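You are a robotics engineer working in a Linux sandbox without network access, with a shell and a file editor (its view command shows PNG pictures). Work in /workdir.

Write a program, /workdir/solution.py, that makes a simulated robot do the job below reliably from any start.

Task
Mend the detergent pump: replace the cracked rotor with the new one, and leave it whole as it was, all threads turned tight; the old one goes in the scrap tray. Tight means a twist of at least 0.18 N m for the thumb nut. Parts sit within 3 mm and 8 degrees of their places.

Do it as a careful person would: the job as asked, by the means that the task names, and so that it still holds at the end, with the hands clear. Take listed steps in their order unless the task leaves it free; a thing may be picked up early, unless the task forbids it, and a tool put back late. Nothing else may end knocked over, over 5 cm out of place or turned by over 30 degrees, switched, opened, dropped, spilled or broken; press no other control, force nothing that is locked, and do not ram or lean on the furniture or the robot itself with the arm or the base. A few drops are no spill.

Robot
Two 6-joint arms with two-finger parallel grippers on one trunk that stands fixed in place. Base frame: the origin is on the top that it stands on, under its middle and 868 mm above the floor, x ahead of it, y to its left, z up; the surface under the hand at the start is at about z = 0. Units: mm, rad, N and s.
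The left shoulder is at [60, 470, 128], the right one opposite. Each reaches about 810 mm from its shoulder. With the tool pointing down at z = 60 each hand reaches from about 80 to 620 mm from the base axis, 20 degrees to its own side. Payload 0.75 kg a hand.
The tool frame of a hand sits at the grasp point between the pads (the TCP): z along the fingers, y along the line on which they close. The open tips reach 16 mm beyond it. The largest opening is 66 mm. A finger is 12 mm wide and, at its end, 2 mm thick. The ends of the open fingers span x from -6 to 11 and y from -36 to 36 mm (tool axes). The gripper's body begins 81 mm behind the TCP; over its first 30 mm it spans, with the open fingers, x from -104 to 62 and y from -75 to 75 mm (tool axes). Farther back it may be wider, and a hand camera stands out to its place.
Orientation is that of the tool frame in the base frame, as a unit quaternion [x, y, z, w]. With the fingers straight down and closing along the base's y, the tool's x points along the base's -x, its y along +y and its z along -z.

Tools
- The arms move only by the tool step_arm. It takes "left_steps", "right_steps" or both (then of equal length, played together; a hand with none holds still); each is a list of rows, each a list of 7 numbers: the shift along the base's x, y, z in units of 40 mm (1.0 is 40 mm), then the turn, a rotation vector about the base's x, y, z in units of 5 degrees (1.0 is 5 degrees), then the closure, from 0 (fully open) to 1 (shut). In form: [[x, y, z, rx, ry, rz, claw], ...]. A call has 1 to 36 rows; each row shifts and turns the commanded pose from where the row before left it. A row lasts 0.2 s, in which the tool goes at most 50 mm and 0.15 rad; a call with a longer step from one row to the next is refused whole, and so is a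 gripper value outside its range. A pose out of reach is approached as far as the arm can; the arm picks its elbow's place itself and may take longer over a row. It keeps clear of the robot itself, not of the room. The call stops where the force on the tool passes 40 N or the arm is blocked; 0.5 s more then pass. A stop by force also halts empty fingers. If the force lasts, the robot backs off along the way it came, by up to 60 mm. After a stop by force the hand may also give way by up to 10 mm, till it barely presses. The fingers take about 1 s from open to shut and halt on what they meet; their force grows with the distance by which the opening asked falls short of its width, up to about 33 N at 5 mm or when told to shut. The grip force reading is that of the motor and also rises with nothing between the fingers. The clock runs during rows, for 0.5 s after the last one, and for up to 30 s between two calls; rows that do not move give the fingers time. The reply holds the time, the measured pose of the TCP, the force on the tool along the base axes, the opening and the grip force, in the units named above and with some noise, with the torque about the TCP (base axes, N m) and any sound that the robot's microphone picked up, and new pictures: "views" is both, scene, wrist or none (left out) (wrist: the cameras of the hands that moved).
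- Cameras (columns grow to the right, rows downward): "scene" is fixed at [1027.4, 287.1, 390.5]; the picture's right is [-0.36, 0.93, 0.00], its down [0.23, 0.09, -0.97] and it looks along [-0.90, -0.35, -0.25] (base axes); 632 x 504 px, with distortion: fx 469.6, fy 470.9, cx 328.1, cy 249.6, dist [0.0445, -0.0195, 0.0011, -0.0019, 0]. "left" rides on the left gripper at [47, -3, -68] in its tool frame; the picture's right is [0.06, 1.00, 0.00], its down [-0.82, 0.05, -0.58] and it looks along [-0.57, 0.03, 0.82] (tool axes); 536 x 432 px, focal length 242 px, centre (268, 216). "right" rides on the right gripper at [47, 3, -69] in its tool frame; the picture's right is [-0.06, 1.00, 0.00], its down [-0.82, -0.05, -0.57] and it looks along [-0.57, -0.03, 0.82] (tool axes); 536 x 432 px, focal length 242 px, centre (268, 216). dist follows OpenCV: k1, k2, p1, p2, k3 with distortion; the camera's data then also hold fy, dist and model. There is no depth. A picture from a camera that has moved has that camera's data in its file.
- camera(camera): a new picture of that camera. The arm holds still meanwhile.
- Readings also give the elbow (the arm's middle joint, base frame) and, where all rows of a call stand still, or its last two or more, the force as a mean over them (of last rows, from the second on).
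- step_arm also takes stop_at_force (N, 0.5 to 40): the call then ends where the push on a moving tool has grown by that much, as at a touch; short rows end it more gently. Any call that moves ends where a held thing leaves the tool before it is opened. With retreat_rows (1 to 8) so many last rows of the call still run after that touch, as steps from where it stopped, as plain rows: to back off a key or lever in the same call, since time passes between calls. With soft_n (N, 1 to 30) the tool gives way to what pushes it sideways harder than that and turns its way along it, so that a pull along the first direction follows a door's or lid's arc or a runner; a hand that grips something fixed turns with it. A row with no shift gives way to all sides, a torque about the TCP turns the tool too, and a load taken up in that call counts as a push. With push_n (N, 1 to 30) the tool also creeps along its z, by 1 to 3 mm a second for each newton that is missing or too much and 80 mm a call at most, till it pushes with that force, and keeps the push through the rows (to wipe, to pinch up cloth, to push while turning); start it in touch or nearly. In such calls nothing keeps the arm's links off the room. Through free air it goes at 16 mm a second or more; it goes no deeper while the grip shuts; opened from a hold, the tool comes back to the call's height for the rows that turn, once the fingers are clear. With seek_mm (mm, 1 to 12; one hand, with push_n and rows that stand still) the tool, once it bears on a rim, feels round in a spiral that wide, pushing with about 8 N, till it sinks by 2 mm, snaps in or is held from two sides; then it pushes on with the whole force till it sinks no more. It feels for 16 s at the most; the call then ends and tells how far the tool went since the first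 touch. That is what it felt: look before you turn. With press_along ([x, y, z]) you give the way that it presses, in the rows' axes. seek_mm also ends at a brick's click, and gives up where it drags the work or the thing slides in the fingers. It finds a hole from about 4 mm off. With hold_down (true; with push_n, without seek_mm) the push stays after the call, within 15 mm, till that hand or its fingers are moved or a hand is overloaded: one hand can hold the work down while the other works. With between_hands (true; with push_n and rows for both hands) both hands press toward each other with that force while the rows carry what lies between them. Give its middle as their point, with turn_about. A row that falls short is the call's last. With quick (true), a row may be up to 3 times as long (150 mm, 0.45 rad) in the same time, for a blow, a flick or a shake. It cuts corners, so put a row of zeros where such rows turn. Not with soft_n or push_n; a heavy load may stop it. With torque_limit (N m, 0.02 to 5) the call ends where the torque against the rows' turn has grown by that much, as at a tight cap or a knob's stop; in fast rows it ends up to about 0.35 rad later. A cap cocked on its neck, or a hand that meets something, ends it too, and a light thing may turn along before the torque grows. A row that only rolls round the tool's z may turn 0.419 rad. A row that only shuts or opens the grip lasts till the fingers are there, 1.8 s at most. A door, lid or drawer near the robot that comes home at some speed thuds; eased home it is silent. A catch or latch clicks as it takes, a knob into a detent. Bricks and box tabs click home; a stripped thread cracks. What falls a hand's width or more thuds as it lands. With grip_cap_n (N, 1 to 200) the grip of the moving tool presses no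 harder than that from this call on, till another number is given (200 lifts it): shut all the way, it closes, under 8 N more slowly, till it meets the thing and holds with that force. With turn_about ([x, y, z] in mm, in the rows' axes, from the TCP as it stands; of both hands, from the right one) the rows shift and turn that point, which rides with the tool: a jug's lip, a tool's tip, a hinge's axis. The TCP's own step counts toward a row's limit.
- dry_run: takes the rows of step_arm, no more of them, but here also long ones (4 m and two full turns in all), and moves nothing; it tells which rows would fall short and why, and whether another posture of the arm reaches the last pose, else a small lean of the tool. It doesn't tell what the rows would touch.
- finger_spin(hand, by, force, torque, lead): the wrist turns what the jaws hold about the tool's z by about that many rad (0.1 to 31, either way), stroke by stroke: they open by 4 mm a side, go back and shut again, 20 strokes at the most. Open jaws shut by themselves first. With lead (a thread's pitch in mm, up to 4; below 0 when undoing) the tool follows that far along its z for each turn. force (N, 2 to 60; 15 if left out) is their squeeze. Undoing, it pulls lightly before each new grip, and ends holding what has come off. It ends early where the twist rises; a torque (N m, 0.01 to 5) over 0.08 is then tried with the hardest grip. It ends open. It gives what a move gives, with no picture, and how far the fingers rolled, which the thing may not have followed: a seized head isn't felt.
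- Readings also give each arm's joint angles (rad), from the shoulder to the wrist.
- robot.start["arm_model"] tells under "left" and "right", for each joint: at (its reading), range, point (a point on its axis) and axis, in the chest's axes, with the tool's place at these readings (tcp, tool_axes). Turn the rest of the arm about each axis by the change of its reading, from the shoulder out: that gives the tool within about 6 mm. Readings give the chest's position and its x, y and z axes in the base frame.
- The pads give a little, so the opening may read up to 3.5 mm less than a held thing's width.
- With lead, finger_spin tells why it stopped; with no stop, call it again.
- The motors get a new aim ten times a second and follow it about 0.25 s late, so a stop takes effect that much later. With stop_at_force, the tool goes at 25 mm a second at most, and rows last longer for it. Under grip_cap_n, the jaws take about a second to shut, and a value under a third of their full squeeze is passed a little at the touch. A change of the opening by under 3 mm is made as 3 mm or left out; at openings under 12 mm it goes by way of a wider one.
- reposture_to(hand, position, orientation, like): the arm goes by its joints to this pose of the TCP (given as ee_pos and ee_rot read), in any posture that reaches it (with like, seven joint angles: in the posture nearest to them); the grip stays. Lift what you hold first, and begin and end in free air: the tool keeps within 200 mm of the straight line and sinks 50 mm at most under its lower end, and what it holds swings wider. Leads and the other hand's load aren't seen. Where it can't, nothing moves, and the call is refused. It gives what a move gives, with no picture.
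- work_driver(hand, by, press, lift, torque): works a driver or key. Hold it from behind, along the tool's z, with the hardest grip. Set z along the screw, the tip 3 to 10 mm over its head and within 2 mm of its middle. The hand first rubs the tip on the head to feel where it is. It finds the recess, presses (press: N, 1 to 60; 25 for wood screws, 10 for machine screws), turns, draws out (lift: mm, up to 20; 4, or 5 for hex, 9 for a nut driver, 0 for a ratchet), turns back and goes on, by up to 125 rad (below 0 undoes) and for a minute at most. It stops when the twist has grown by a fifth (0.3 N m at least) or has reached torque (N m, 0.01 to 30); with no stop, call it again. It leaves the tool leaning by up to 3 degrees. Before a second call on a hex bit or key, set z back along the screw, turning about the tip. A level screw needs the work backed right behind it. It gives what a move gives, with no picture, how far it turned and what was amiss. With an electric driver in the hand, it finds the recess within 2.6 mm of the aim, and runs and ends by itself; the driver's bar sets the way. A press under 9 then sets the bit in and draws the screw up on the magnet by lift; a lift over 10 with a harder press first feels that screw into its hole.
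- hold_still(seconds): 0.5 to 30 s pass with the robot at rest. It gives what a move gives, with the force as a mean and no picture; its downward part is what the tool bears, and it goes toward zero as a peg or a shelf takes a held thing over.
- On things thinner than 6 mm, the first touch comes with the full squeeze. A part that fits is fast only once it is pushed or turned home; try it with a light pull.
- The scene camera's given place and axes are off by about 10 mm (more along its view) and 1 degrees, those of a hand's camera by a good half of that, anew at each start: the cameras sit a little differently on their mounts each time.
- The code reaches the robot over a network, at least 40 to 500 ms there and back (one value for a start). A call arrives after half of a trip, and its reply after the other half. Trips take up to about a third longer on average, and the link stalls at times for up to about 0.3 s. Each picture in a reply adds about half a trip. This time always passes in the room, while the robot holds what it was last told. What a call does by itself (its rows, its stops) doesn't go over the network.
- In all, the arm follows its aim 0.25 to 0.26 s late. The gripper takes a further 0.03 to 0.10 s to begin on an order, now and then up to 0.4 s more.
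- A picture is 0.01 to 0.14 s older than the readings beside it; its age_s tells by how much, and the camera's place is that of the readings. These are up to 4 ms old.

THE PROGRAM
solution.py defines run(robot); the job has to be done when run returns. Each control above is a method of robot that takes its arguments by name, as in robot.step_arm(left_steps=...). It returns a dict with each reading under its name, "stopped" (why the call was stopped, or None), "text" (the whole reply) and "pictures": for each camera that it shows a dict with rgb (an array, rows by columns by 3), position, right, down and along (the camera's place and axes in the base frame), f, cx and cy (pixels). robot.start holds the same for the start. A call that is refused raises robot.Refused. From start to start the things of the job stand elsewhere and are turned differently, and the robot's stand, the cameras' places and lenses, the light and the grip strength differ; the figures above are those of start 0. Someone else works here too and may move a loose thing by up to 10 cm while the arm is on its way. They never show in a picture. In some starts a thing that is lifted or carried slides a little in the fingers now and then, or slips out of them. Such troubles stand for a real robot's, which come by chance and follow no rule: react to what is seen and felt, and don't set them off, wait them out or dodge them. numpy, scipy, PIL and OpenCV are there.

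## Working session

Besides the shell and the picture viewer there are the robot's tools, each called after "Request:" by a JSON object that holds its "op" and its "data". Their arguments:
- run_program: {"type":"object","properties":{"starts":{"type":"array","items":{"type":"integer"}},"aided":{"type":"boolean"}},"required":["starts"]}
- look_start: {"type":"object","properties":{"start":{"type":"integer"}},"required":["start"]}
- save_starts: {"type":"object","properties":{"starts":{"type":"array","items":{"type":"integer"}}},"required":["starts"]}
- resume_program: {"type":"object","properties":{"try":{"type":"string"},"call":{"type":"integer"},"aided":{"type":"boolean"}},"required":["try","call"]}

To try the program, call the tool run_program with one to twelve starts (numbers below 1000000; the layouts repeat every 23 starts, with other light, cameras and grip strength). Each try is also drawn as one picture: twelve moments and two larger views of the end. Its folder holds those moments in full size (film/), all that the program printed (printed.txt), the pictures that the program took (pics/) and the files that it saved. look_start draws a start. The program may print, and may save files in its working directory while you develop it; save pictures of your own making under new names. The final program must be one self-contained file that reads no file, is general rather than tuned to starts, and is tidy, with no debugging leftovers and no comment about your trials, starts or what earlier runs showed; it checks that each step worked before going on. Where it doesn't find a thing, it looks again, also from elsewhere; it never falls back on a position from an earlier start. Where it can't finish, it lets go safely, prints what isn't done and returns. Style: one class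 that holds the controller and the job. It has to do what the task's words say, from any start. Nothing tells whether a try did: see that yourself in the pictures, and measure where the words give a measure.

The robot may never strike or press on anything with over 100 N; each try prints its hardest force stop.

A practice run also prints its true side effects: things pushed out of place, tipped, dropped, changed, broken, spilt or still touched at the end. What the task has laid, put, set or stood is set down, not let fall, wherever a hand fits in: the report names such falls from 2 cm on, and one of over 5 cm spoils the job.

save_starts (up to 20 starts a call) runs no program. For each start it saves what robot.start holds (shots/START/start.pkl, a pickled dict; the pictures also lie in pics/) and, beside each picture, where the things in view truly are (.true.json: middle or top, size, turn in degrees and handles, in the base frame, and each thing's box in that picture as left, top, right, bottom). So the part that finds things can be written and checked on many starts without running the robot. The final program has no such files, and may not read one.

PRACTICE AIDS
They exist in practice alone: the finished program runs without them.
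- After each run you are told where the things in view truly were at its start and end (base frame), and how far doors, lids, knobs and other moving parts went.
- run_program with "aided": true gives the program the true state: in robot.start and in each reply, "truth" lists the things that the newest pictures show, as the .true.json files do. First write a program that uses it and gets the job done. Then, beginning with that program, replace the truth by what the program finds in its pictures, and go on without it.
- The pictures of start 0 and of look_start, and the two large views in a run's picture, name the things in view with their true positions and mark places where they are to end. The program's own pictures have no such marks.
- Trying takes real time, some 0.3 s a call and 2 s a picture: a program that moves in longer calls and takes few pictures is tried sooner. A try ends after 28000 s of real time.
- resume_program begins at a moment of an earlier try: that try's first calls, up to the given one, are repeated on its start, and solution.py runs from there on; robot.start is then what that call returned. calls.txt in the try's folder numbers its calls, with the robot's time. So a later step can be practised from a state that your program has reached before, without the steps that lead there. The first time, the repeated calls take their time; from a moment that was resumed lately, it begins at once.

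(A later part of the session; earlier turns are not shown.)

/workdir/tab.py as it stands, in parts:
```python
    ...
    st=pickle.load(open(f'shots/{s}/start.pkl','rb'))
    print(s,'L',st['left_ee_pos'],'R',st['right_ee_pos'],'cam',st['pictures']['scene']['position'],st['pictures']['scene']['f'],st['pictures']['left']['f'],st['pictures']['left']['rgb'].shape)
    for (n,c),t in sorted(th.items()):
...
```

View /workdir/pics/m0.png

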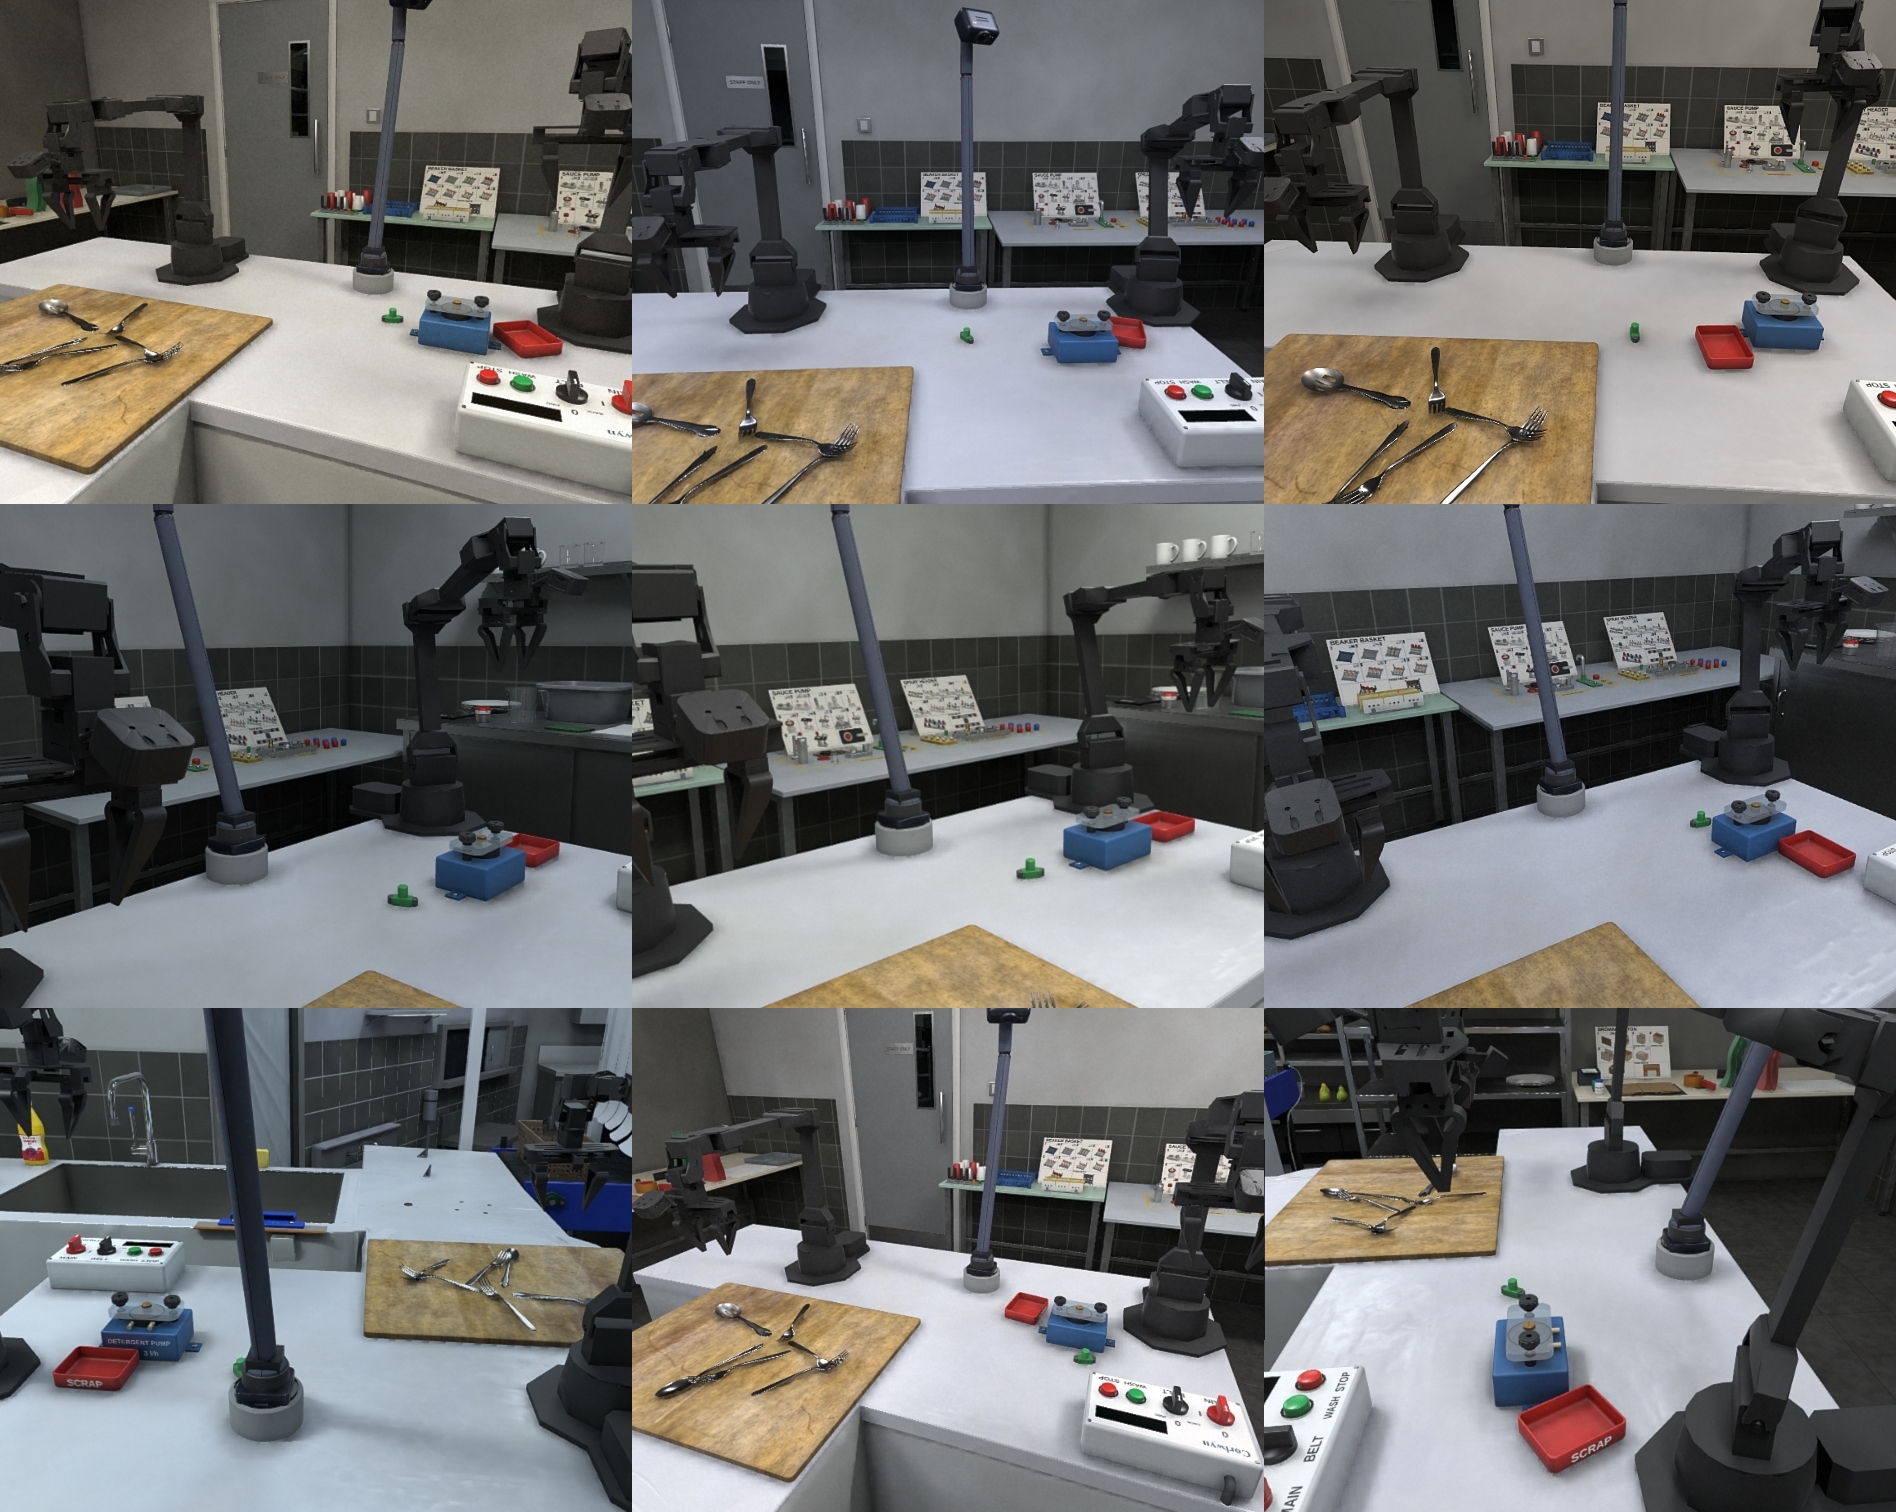

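View /workdir/pics/m1.png

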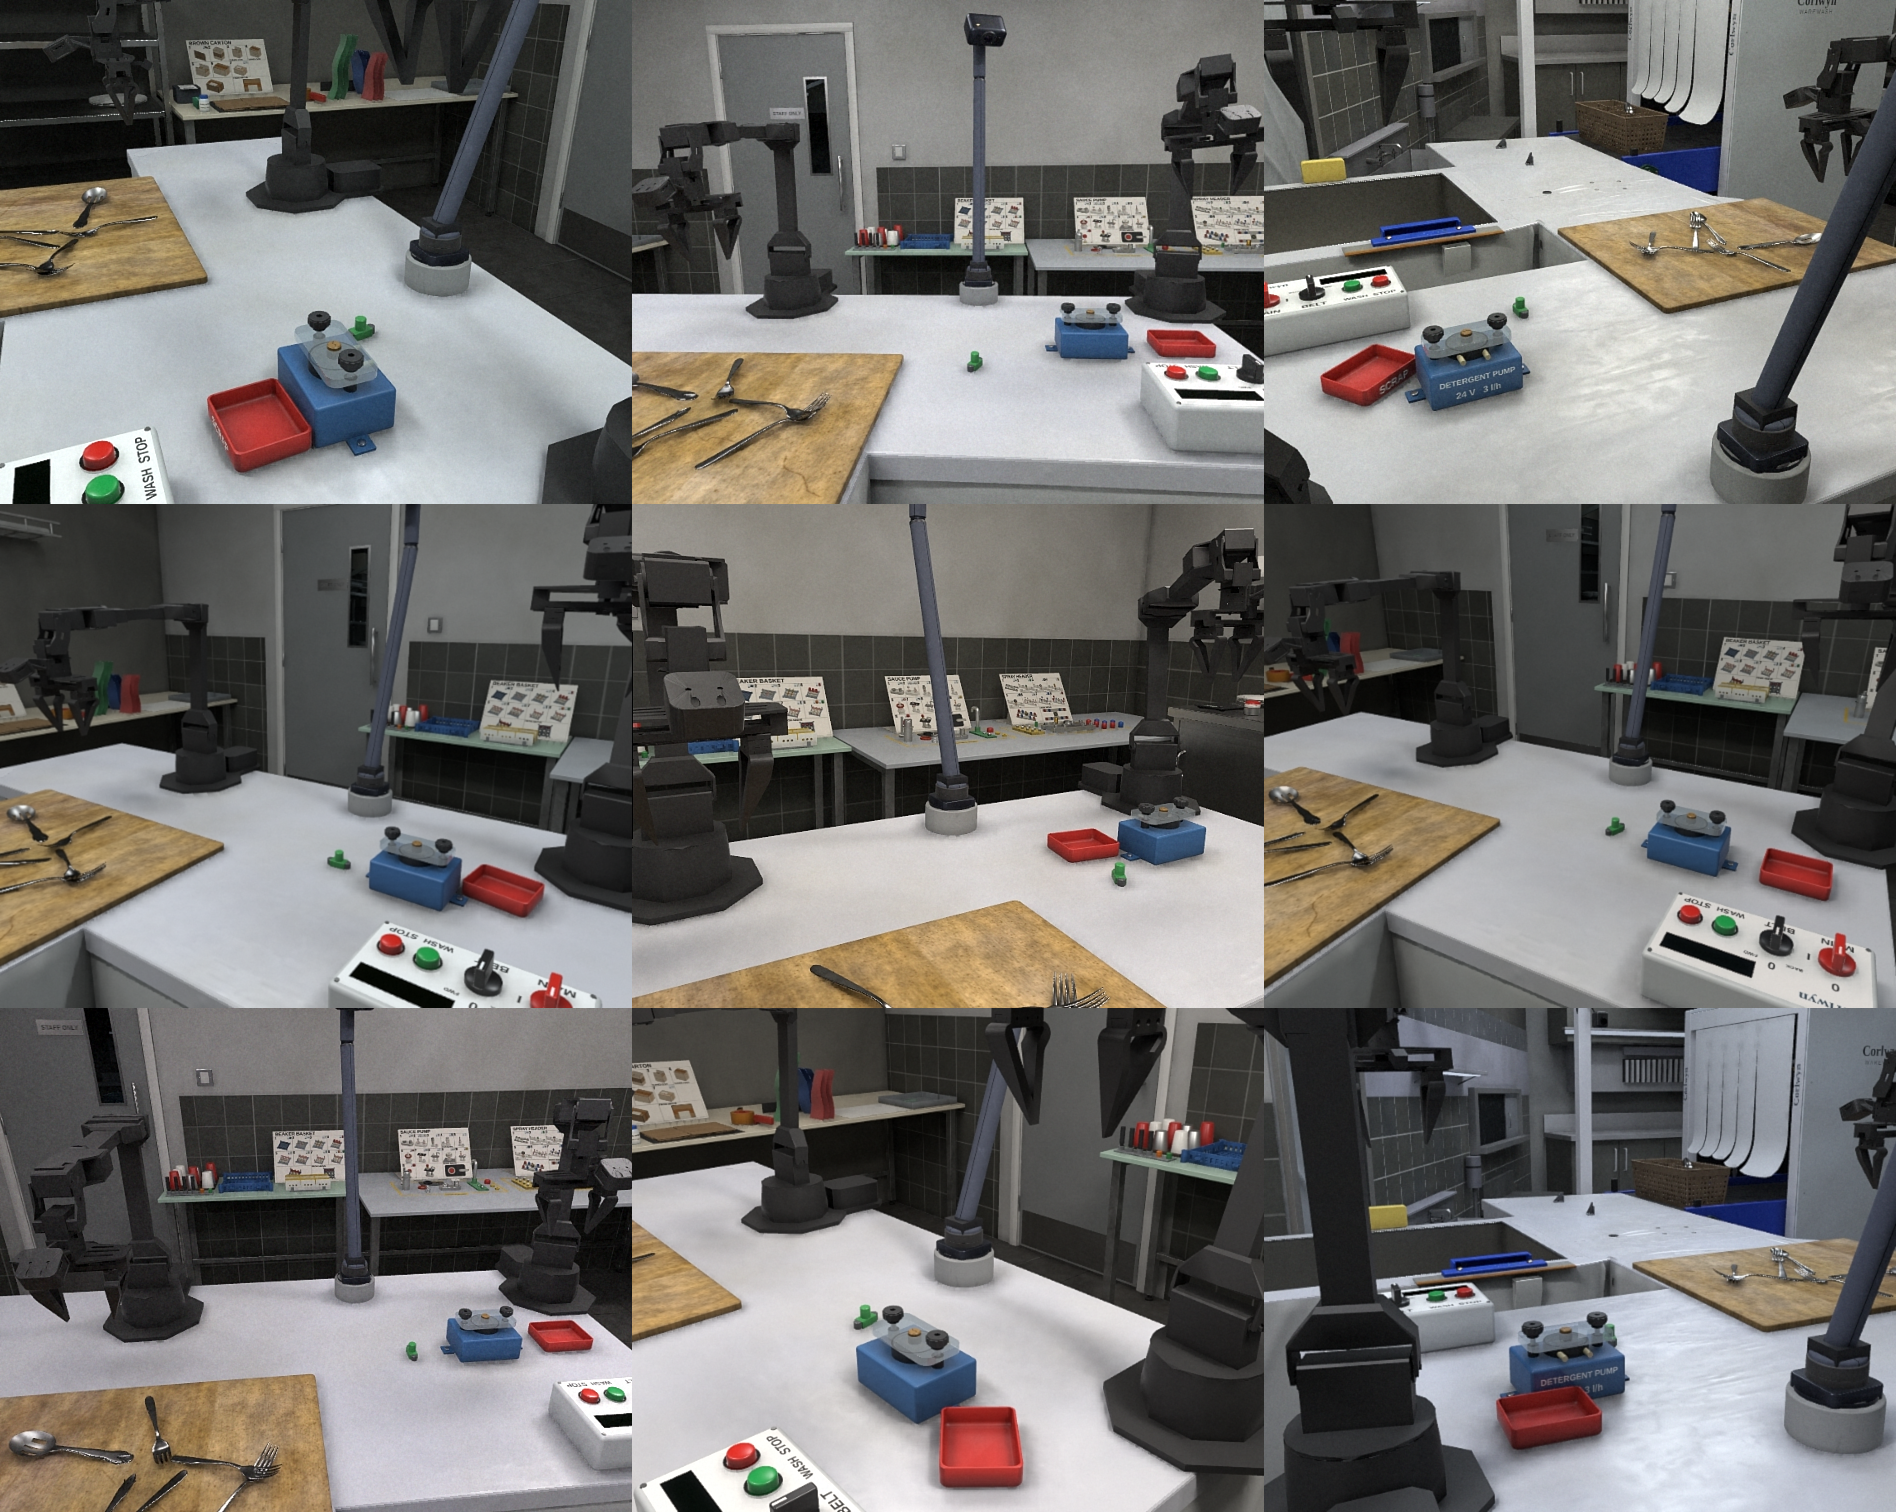

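```bash
mkdir -p /workdir/dev; cd /workdir; cat > dev/base.py <<'E'
import pickle, numpy as np, cv2
from scipy.spatial.transform import Rotation as Rot
DOWN = Rot.from_quat([0,1,0,0])
class X:
    def __init__(s, robot):
        s.r=robot; s.last=robot.start; s.log=[]; s.claw=0.0
        s.cp=np.array(robot.start['left_ee_pos'],float); s.cr=Rot.from_quat(robot.start['left_ee_rot'])
        s.truth={}
        s.rec('start',robot.start)
    def rec(s,tag,o):
        if 'left_ee_pos' in o: s.last=o
        d=dict(o); d['tag']=tag; d['cp']=s.cp.copy(); d['cr']=s.cr.as_quat(); s.log.append(d)
        t=o.get('truth') or []
        if isinstance(t,dict): t=t.get('things',[])
        for th in t:
            if 'centre' in th: s.truth.setdefault(th['name'],th)
        if 'left_ee_pos' in o:
            e=(Rot.from_quat(o['left_ee_rot'])*s.cr.inv()).as_rotvec(degrees=True)
            print(len(s.log)-1,tag,'t',o['t'],'cmd',np.round(s.cp,1),'pos',o['left_ee_pos'],'rerr',np.round(e,1),'F',o['left_contact_force'],'T',o['left_ft_torque'],'w',o['left_width'],o['left_finger_force'],'stop',o['stopped'])
            extra=[l for l in o['text'].split('\n') if not l.startswith(('t:','left_','right_','chest'))]
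            if extra: print('    ',extra)
        return o
    @property
    def pos(s): return np.array(s.last['left_ee_pos'],float)
    @property
    def rot(s): return Rot.from_quat(s.last['left_ee_rot'])
    def go(s,p=None,r=None,claw=None,step=30,tag='go',hold=1,views='none',**k):
        p=s.cp if p is None else np.array(p,float); r=s.cr if r is None else r
        if claw is not None: s.claw=claw
        d=p-s.cp; w=(r*s.cr.inv()).as_rotvec()
        n=max(1,int(np.ceil(max(np.linalg.norm(d)/step,np.linalg.norm(w)/0.14))))
        rows=[list(d/n/40)+list(np.degrees(w)/n/5)+[s.claw]]*n+[[0]*6+[s.claw]]*hold
        rows=[[float(v) for v in x] for x in rows]
        s.cp=p; s.cr=r
        kk={} if views=='none' else {'views':views}
        for i in range(0,len(rows),36):
            o=s.r.step_arm(left_steps=rows[i:i+36],**kk,**k)
        return s.rec(tag,o)
    def pic(s,cam='left',tag='pic'):
        return s.rec(tag,s.r.camera(camera=cam))
    def save(s):
        pickle.dump(s.log,open('log.pkl','wb'))
def yaw(a,tilt=0): return Rot.from_euler('z',a,degrees=True)*Rot.from_euler('y',tilt,degrees=True)*DOWN
E
cat > dev/e1.py <<'E'
def run(robot):
    x=X(robot)
    try:
        P=np.array(x.truth['pump cover']['centre']); P[2]=0
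        N=np.array(x.truth['new rotor']['centre']); N[2]=0
        for off,r in [((0,0,250),yaw(0)),((60,0,200),yaw(0,20)),((0,0,150),yaw(0)),((0,0,115),yaw(0)),((0,-42,115),yaw(0)),((0,42,115),yaw(0)),((0,42,115),yaw(-45)),((0,0,115),yaw(-90)),((0,0,150),yaw(-90)),((0,0,150),yaw(-160)),((0,0,150),yaw(0)),((0,0,150),yaw(90))]:
            x.go(P+off,r,hold=2); x.pic()
        x.go(N+(0,0,150),yaw(0)); x.pic()
        x.go(N+(0,0,60),yaw(0)); x.pic()
        x.go(N+(0,0,60),yaw(-70)); x.pic()
        x.go(N+(0,0,150),yaw(0),claw=1,hold=5); x.pic()
        x.go(claw=0.5,hold=5); x.pic()
        x.pic('scene')
    finally: x.save()
E
cat dev/base.py dev/e1.py > solution.py
```

```text
(no output)
```

Request:
{"op": "run_program", "data": {"starts": [4], "aided": true}}

```text
start 4: the program ran to its end; ended at 61 s after 35 calls; force stops 0; side effects: none; picture: runs/004_start4/film.png
truly, at the start (base frame, mm): new rotor middle [250.0, 60.0, 14.0], turned -118.0 degrees; pump cover middle [270.0, 220.0, 69.0], turned -90.0 degrees; thumb nut middle [270.0, 262.0, 82.0], turned -90.0 degrees; thumb nut middle [270.0, 178.0, 82.0], turned -90.0 degrees; cracked rotor middle [270.0, 220.0, 64.0], turned -90.0 degrees; scrap tray top [260.0, 390.0, 4.0], turned -90.0 degrees; scrap tray middle [260.0, 390.0, 13.0], turned -90.0 degrees; belt switch middle [509.0, 385.0, 73.0], turned to 0.0 degrees (shut 0.0, open 50.0); large wooden board middle [554.0, -413.0, 6.0], turned -90.0 degrees; main switch middle [509.0, 446.0, 73.0], turned to 0.0 degrees (shut 0.0, open 90.0); green wash button middle [509.0, 329.0, 68.0], slid to -0.0 (shut 0.0, open 4.0); red stop button middle [509.0, 287.0, 68.0], slid to -0.0 (shut 0.0, open 4.0); fork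 middle [540.0, -271.0, 25.0], turned 68.0 degrees; fork middle [591.0, -252.0, 22.0], turned 144.0 degrees
truly, at the end (base frame, mm): new rotor middle [250.0, 60.0, 14.0], turned -118.0 degrees; pump cover middle [270.0, 220.0, 69.0], turned -90.0 degrees; thumb nut middle [270.0, 262.0, 82.0], turned -90.0 degrees; thumb nut middle [270.0, 178.0, 82.0], turned -90.0 degrees; cracked rotor middle [270.0, 220.0, 64.0], turned -90.0 degrees; large wooden board middle [554.0, -413.0, 6.0], turned -90.0 degrees; fork middle [540.0, -271.0, 25.0], turned 68.0 degrees; fork middle [591.0, -252.0, 22.0], turned 144.0 degrees; red stop button middle [509.0, 287.0, 68.0], slid to -0.0 (shut 0.0, open 4.0); scrap tray middle [260.0, 390.0, 13.0], turned -90.0 degrees; green wash button middle [509.0, 329.0, 68.0], slid to -0.0 (shut 0.0, open 4.0)
truly, parts that move: belt switch turns from 0 (shut) to 50 (open) degrees: 0 at the start, 0 to 0 on the way, 0 at the end; main switch turns from 0 (shut) to 90 (open) degrees: 0 at the start, 0 to 0 on the way, 0 at the end; green wash button slides from 0 (shut) to 4 (open) mm: -0 at the start, -0 to -0 on the way, -0 at the end; red stop button slides from 0 (shut) to 4 (open) mm: -0 at the start, -0 to -0 on the way, -0 at the end
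F [1.3, -2.4, -0.1] T [0.02, -0.01, 0.05] w 66.1 0.1 stop None
     ["left joints allow a turn about the tool's z of: [3.84, -2.269]"]
13 go t 19.4 cmd [270. 262. 115.] pos [268.6, 261.5, 114.3] rerr [0.  0.4 0.2] F [0.8, -1.0, 0.5] T [0.05, 0.01, 0.03] w 66.1 0.1 stop None
     ["left joints allow a turn about the tool's z of: [2.967, -2.967]"]
15 go t 22.9 cmd [270. 220. 115.] pos [268.7, 223.9, 113.0] rerr [0.  1.  0.4] F [-0.3, 0.9, -1.4] T [0.03, 0.04, 0.01] w 66.1 0.2 stop None
     ["left joints allow a turn about the tool's z of: [2.269, -3.665]"]
17 go t 25.5 cmd [270. 220. 150.] pos [268.2, 222.7, 142.5] rerr [0.6 1.5 0.2] F [-0.1, -0.4, -1.7] T [-0.02, -0.01, -0.01] w 66.1 0.0 stop None
     ["left joints allow a turn about the tool's z of: [2.269, -3.665]"]
19 go t 29.4 cmd [270. 220. 150.] pos [268.1, 222.9, 146.5] rerr [1.  1.7 0.4] F [-0.9, 0.7, -0.5] T [-0.04, 0.01, 0.03] w 66.1 0.1 stop None
     ["left joints allow a turn about the tool's z of: [1.047, -4.887]"]
21 go t 35.5 cmd [270. 220. 150.] pos [271.1, 221.9, 146.9] rerr [ 0.8  0.  -0.3] F [1.3, -0.4, -0.2] T [0.02, 0.04, -0.03] w 66.1 0.1 stop None
     ["left joints allow a turn about the tool's z of: [3.84, -2.094]"]
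23 go t 40.2 cmd [270. 220. 150.] pos [268.8, 223.3, 147.8] rerr [ 1.8  0.6 -0.5] F [-1.6, 0.6, -1.0] T [0.04, -0.01, -0.03] w 66.1 0.0 stop None
     ["left joints allow a turn about the tool's z of: [5.411, -0.524]"]
25 go t 44.6 cmd [250.  60. 150.] pos [252.5, 64.8, 144.0] rerr [ 1.3 -0.3  0.6] F [-1.5, 2.8, -0.6] T [0.01, 0.02, 0.03] w 66.1 0.2 stop None
     ["left joints allow a turn about the tool's z of: [4.189, -1.92]"]
27 go t 47.2 cmd [250.  60.  60.] pos [252.3, 61.7, 60.5] rerr [ 0.3 -0.6  0.2] F [0.1, -0.7, 2.4] T [0.07, 0.02, 0.02] w 66.1 0.1 stop None
     ["left joints allow a turn about the tool's z of: [4.189, -1.92]"]
29 go t 51.0 cmd [250.  60.  60.] pos [249.4, 61.0, 57.7] rerr [-0.2  0.1  0.1] F [-0.9, -1.3, 0.6] T [0.03, 0.02, 0.06] w 66.1 0.2 stop None
     ["left joints allow a turn about the tool's z of: [2.967, -3.142]"]
31 go t 55.5 cmd [250.  60. 150.] pos [250.2, 63.8, 134.1] rerr [1.9 0.3 0. ] F [-0.5, 0.0, -2.4] T [-0.03, 0.0, -0.05] w 0.0 25.6 stop None
     ["left joints allow a turn about the tool's z of: [4.189, -1.92]"]
33 go t 58.9 cmd [250.  60. 150.] pos [250.3, 63.6, 135.2] rerr [1.9 0.2 0. ] F [0.6, -0.2, -1.3] T [0.02, 0.03, -0.02] w 32.9 0.1 stop None
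     ["left joints allow a turn about the tool's z of: [4.189, -1.92]"]
```

```bash
cd /workdir; ls runs/004_start4 runs/004_start4/pics; head -30 runs/004_start4/printed.txt; head -8 runs/004_start4/calls.txt; cat > dev/mont.py <<'E'
import sys,pickle,numpy as np,cv2
from PIL import Image
def mont(ims,out,cols=3,scale=1.0,labels=None):
    h,w=ims[0].shape[:2]; w=int(w*scale);h=int(h*scale)
    ims=[cv2.resize(np.ascontiguousarray(i),(w,h),interpolation=cv2.INTER_CUBIC if scale>1 else cv2.INTER_AREA) for i in ims]
    if labels:
        for i,l in zip(ims,labels): cv2.putText(i,str(l),(4,16),0,0.55,(255,255,0),2)
    while len(ims)%cols: ims.append(ims[0]*0)
    Image.fromarray(np.vstack([np.hstack(ims[i:i+cols]) for i in range(0,len(ims),cols)])).save(out)
def pics(log):
    return [(i,c,p) for i,d in enumerate(log) for c,p in (d.get('pictures') or {}).items()]
if __name__=='__main__':
    log=pickle.load(open(sys.argv[1]+'/log.pkl','rb'))
    P=[(i,c,p) for i,c,p in pics(log) if c=='left']
    if len(sys.argv)>2 and sys.argv[2]!='all':
        sel=eval(sys.argv[2]); P=[q for q in P if q[0] in sel]
    cols=int(sys.argv[3]) if len(sys.argv)>3 else 3
    sc=float(sys.argv[4]) if len(sys.argv)>4 else 1
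    mont([p['rgb'] for i,c,p in P],'/workdir/pics/m.png',cols,sc,[f"{i} {log[i]['tag']}" for i,c,p in P])
E
python3 dev/mont.py runs/004_start4 "range(2,20)"
```

```text
runs/004_start4:
calls.txt
film
film.png
log.pkl
pics
printed.txt
solution.py

runs/004_start4/pics:
000_left.json
000_left.png
000_right.json
000_right.png
000_scene.json
000_scene.png
002_left.json
002_left.png
005_left.json
005_left.png
007_left.json
007_left.png
010_left.json
010_left.png
012_left.json
012_left.png
015_left.json
015_left.png
017_left.json
017_left.png
020_left.json
020_left.png
022_left.json
022_left.png
025_left.json
025_left.png
028_left.json
028_left.png
030_left.json
030_left.png
033_left.json
033_left.png
036_left.json
036_left.png
038_left.json
038_left.png
041_left.json
041_left.png
043_left.json
043_left.png
044_scene.json
044_scene.png
0 start t 0.0 cmd [317.6 406.  245.2] pos [317.6, 406.0, 245.2] rerr [0. 0. 0.] F [0.5, -0.2, -0.4] T [0.02, 0.01, 0.0] w 66.1 0.0 stop None
1 go t 2.6 cmd [270. 220. 250.] pos [268.6, 222.4, 248.7] rerr [ 0.8  0.1 -0.3] F [-1.3, 0.8, -1.9] T [-0.01, 0.04, -0.05] w 66.1 0.0 stop None
     ["left joints allow a turn about the tool's z of: [3.84, -2.094]"]
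3 go t 5.4 cmd [330. 220. 200.] pos [325.2, 222.7, 196.1] rerr [0.8 0.  0.2] F [-3.3, 1.5, -0.2] T [-0.01, -0.03, 0.05] w 66.1 0.0 stop None
     ["left joints allow a turn about the tool's z of: [3.665, -2.269]"]
5 go t 8.2 cmd [270. 220. 150.] pos [272.6, 222.8, 145.8] rerr [ 0.7  0.2 -0.2] F [1.9, -2.2, 0.2] T [0.02, 0.04, -0.01] w 66.1 0.1 stop None
     ["left joints allow a turn about the tool's z of: [3.84, -2.094]"]
7 go t 10.7 cmd [270. 220. 115.] pos [273.2, 221.4, 117.0] rerr [ 0.  -0.6 -0.1] F [0.9, -0.1, 1.6] T [0.02, 0.02, 0.0] w 66.1 0.0 stop None
     ["left joints allow a turn about the tool's z of: [3.84, -2.094]"]
9 go t 13.4 cmd [270. 178. 115.] pos [269.1, 184.6, 113.2] rerr [ 0.7  0.1 -0.2] F [-0.7, 2.7, -1.2] T [-0.04, -0.02, -0.05] w 66.1 0.0 stop None
     ["left joints allow a turn about the tool's z of: [4.014, -2.094]"]
11 go t 16.1 cmd [270. 262. 115.] pos [268.0, 259.8, 113.9] rerr [ 0.6  0.1 -0.2] F [1.3, -2.4, -0.1] T [0.02, -0.01, 0.05] w 66.1 0.1 stop None
     ["left joints allow a turn about the tool's z of: [3.84, -2.269]"]
13 go t 19.4 cmd [270. 262. 115.] pos [268.6, 261.5, 114.3] rerr [0.  0.4 0.2] F [0.8, -1.0, 0.5] T [0.05, 0.01, 0.03] w 66.1 0.1 stop None
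     ["left joints allow a turn about the tool's z of: [2.967, -2.967]"]
15 go t 22.9 cmd [270. 220. 115.] pos [268.7, 223.9, 113.0] rerr [0.  1.  0.4] F [-0.3, 0.9, -1.4] T [0.03, 0.04, 0.01] w 66.1 0.2 stop None
     ["left joints allow a turn about the tool's z of: [2.269, -3.665]"]
17 go t 25.5 cmd [270. 220. 150.] pos [268.2, 222.7, 142.5] rerr [0.6 1.5 0.2] F [-0.1, -0.4, -1.7] T [-0.02, -0.01, -0.01] w 66.1 0.0 stop None
     ["left joints allow a turn about the tool's z of: [2.269, -3.665]"]
19 go t 29.4 cmd [270. 220. 150.] pos [268.1, 222.9, 146.5] rerr [1.  1.7 0.4] F [-0.9, 0.7, -0.5] T [-0.04, 0.01, 0.03] w 66.1 0.1 stop None
     ["left joints allow a turn about the tool's z of: [1.047, -4.887]"]
21 go t 35.5 cmd [270. 220. 150.] pos [271.1, 221.9, 146.9] rerr [ 0.8  0.  -0.3] F [1.3, -0.4, -0.2] T [0.02, 0.04, -0.03] w 66.1 0.1 stop None
     ["left joints allow a turn about the tool's z of: [3.84, -2.094]"]
23 go t 40.2 cmd [270. 220. 150.] pos [268.8, 223.3, 147.8] rerr [ 1.8  0.6 -0.5] F [-1.6, 0.6, -1.0] T [0.04, -0.01, -0.03] w 66.1 0.0 stop None
     ["left joints allow a turn about the tool's z of: [5.411, -0.524]"]
25 go t 44.6 cmd [250.  60. 150.] pos [252.5, 64.8, 144.0] rerr [ 1.3 -0.3  0.6] F [-1.5, 2.8, -0.6] T [0.01, 0.02, 0.03] w 66.1 0.2 stop None
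     ["left joints allow a turn about the tool's z of: [4.189, -1.92]"]
27 go t 47.2 cmd [250.  60.  60.] pos [252.3, 61.7, 60.5] rerr [ 0.3 -0.6  0.2] F [0.1, -0.7, 2.4] T [0.07, 0.02, 0.02] w 66.1 0.1 stop None
     ["left joints allow a turn about the tool's z of: [4.189, -1.92]"]
29 go t 51.0 cmd [250.  60.  60.] pos [249.4, 61.0, 57.7] rerr [-0.2  0.1  0.1] F [-0.9, -1.3, 0.6] T [0.03, 0.02, 0.06] w 66.1 0.2 stop None
1 2.6 s step_arm
2 3.2 s camera
3 5.4 s step_arm
4 5.9 s camera
5 8.2 s step_arm
6 8.7 s camera
7 10.7 s step_arm
8 11.3 s camera
```

View /workdir/pics/m.png

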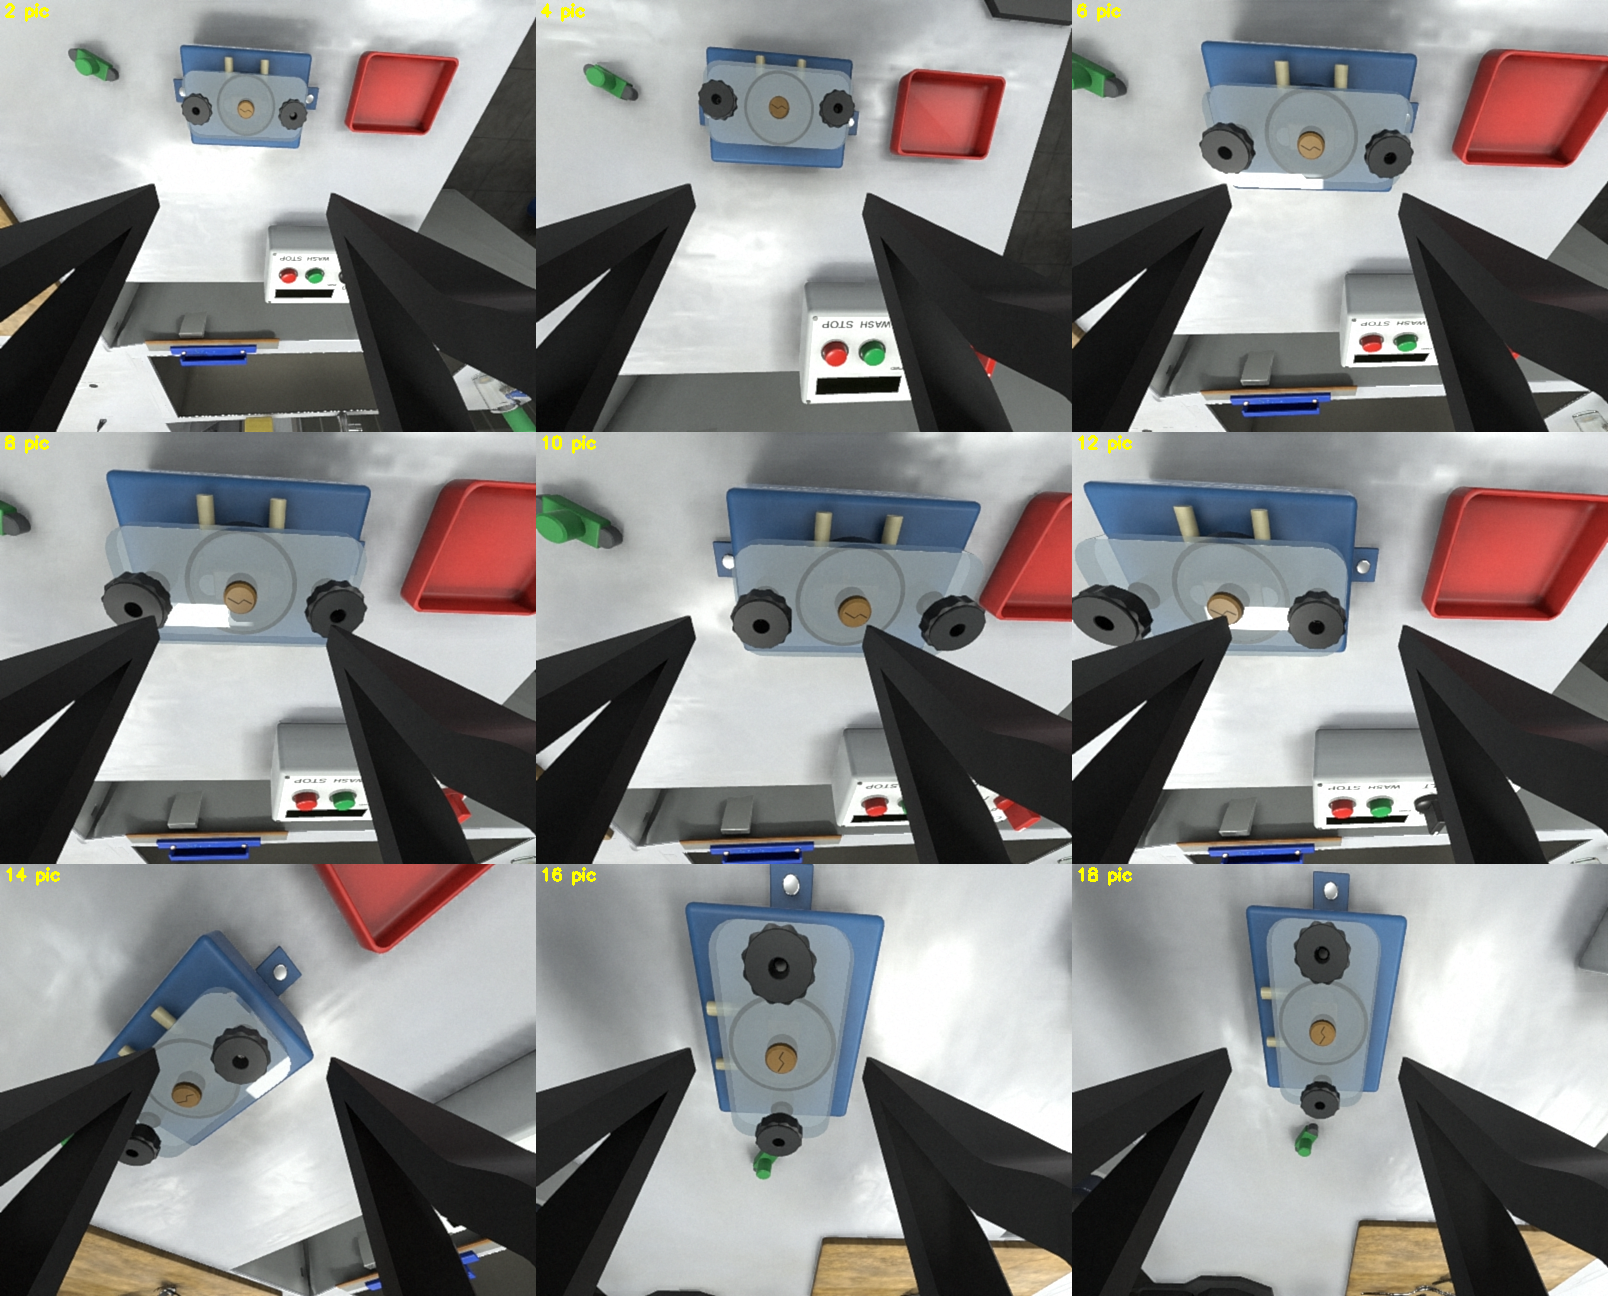

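```bash
cd /workdir; python3 dev/mont.py runs/004_start4 "range(24,36)"; python3 -c "
import pickle,cv2
from PIL import Image
import numpy as np
L=pickle.load(open('runs/004_start4/log.pkl','rb'))
a=L[10]['pictures']['left']['rgb'][30:250,150:470]; b=L[16]['pictures']['left']['rgb'][0:320,130:370]
a=cv2.resize(a,None,fx=3.5,fy=3.5,interpolation=cv2.INTER_CUBIC); b=cv2.resize(b,(int(240*770/320),770),interpolation=cv2.INTER_CUBIC)
Image.fromarray(np.hstack([a,b])).save('pics/z.png')
print(L[10].keys()); print(L[10]['text'])
"
```

```text
dict_keys(['stopped', 'text', 'taken', 'truth', 'pictures', 'tag', 'cp', 'cr'])
taken
```

View /workdir/pics/m.png

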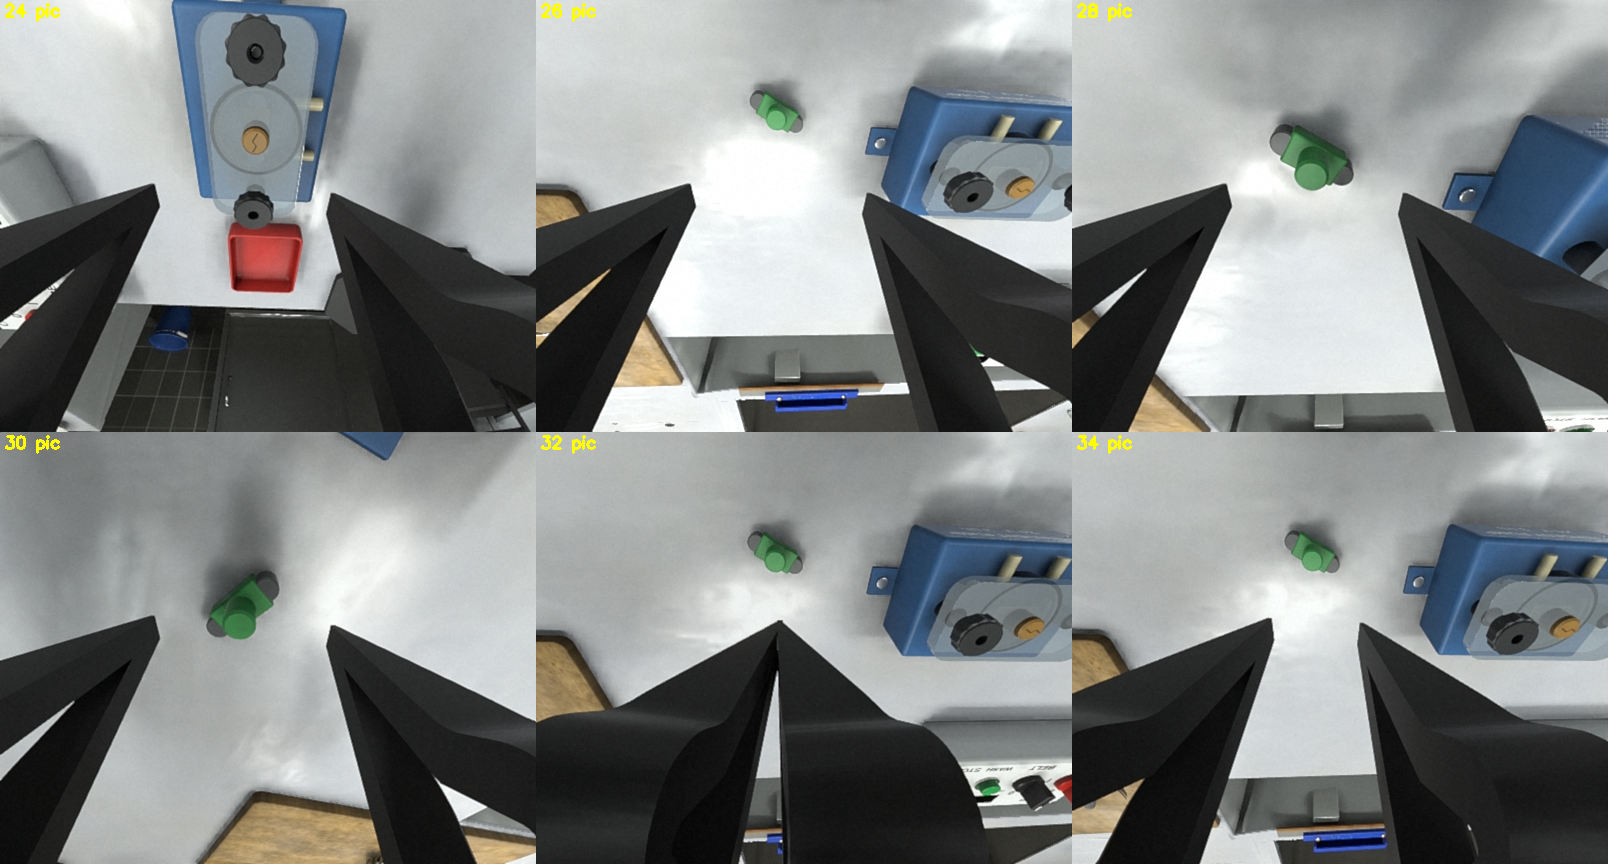

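View /workdir/pics/z.png

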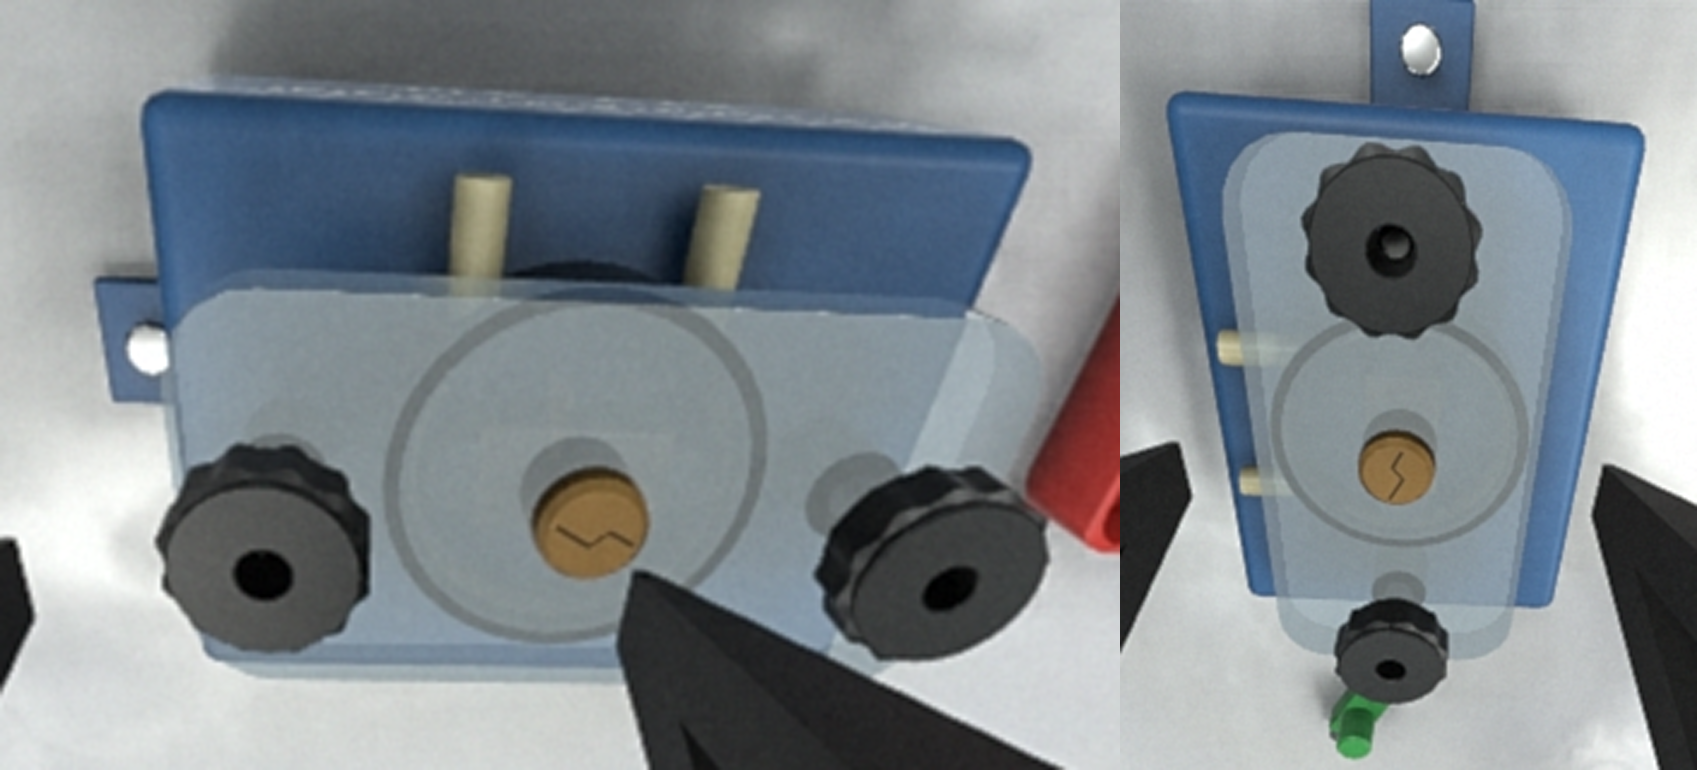

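```bash
cd /workdir; python3 -c "
import pickle,cv2
from PIL import Image
import numpy as np
import sys; sys.path.insert(0,'dev')
from mont import mont
ims=[pickle.load(open(f'shots/{s}/start.pkl','rb'))['pictures']['left']['rgb'][140:280,100:440] for s in range(24)]
mont(ims,'pics/m.png',4,1.2,list(range(24)))
L=pickle.load(open('runs/004_start4/log.pkl','rb'))
a=L[10]['pictures']['left']['rgb']
print(a[80,186:200].T)
print(a[215,140:154].T)
from scipy.spatial.transform import Rotation as Rot
for s in range(4):
    st=pickle.load(open(f'shots/{s}/start.pkl','rb')); p=st['pictures']['left']; R=Rot.from_quat(st['left_ee_rot']).as_matrix()
    print(R.T@(p['position']-st['left_ee_pos']), np.round(R.T@np.c_[p['right'],p['down'],p['along']],3).T.tolist())
a=L[26]['pictures']['left']['rgb']
Image.fromarray(np.hstack([cv2.resize(a[170:250,110:190],None,fx=7,fy=7,interpolation=cv2.INTER_CUBIC),cv2.resize(a[170:250,300:380],None,fx=7,fy=7,interpolation=cv2.INTER_CUBIC)])).point(lambda v:255*(v/255)**0.6).save('pics/z.png')
"
```

```text
[[148 148 147 147 146 133  73  46  52  58  64  69  68  68]
 [151 150 150 149 151 142  90  74  86  92  98 102 101  98]
 [151 149 148 148 151 150 112 107 124 131 136 139 137 135]]
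[[32 32 30 32 33 31 29 30 28 24 27 28 28 25]
 [34 35 31 32 33 32 30 32 29 26 29 29 29 25]
 [34 35 32 33 33 32 32 32 29 27 29 30 31 27]]
[ 48.28878883  -3.68431136 -68.15914262] [[0.06, 0.998, 0.0], [-0.817, 0.049, -0.575], [-0.574, 0.034, 0.818]]
[ 46.74196562  -4.18601146 -68.59618034] [[0.059, 0.998, 0.001], [-0.816, 0.049, -0.576], [-0.575, 0.034, 0.818]]
[ 47.65287671  -4.14485484 -68.37450928] [[0.061, 0.998, -0.002], [-0.817, 0.048, -0.575], [-0.574, 0.037, 0.818]]
[ 47.36325163  -1.2576116  -68.25628769] [[0.059, 0.998, -0.003], [-0.816, 0.046, -0.577], [-0.575, 0.036, 0.817]]
```

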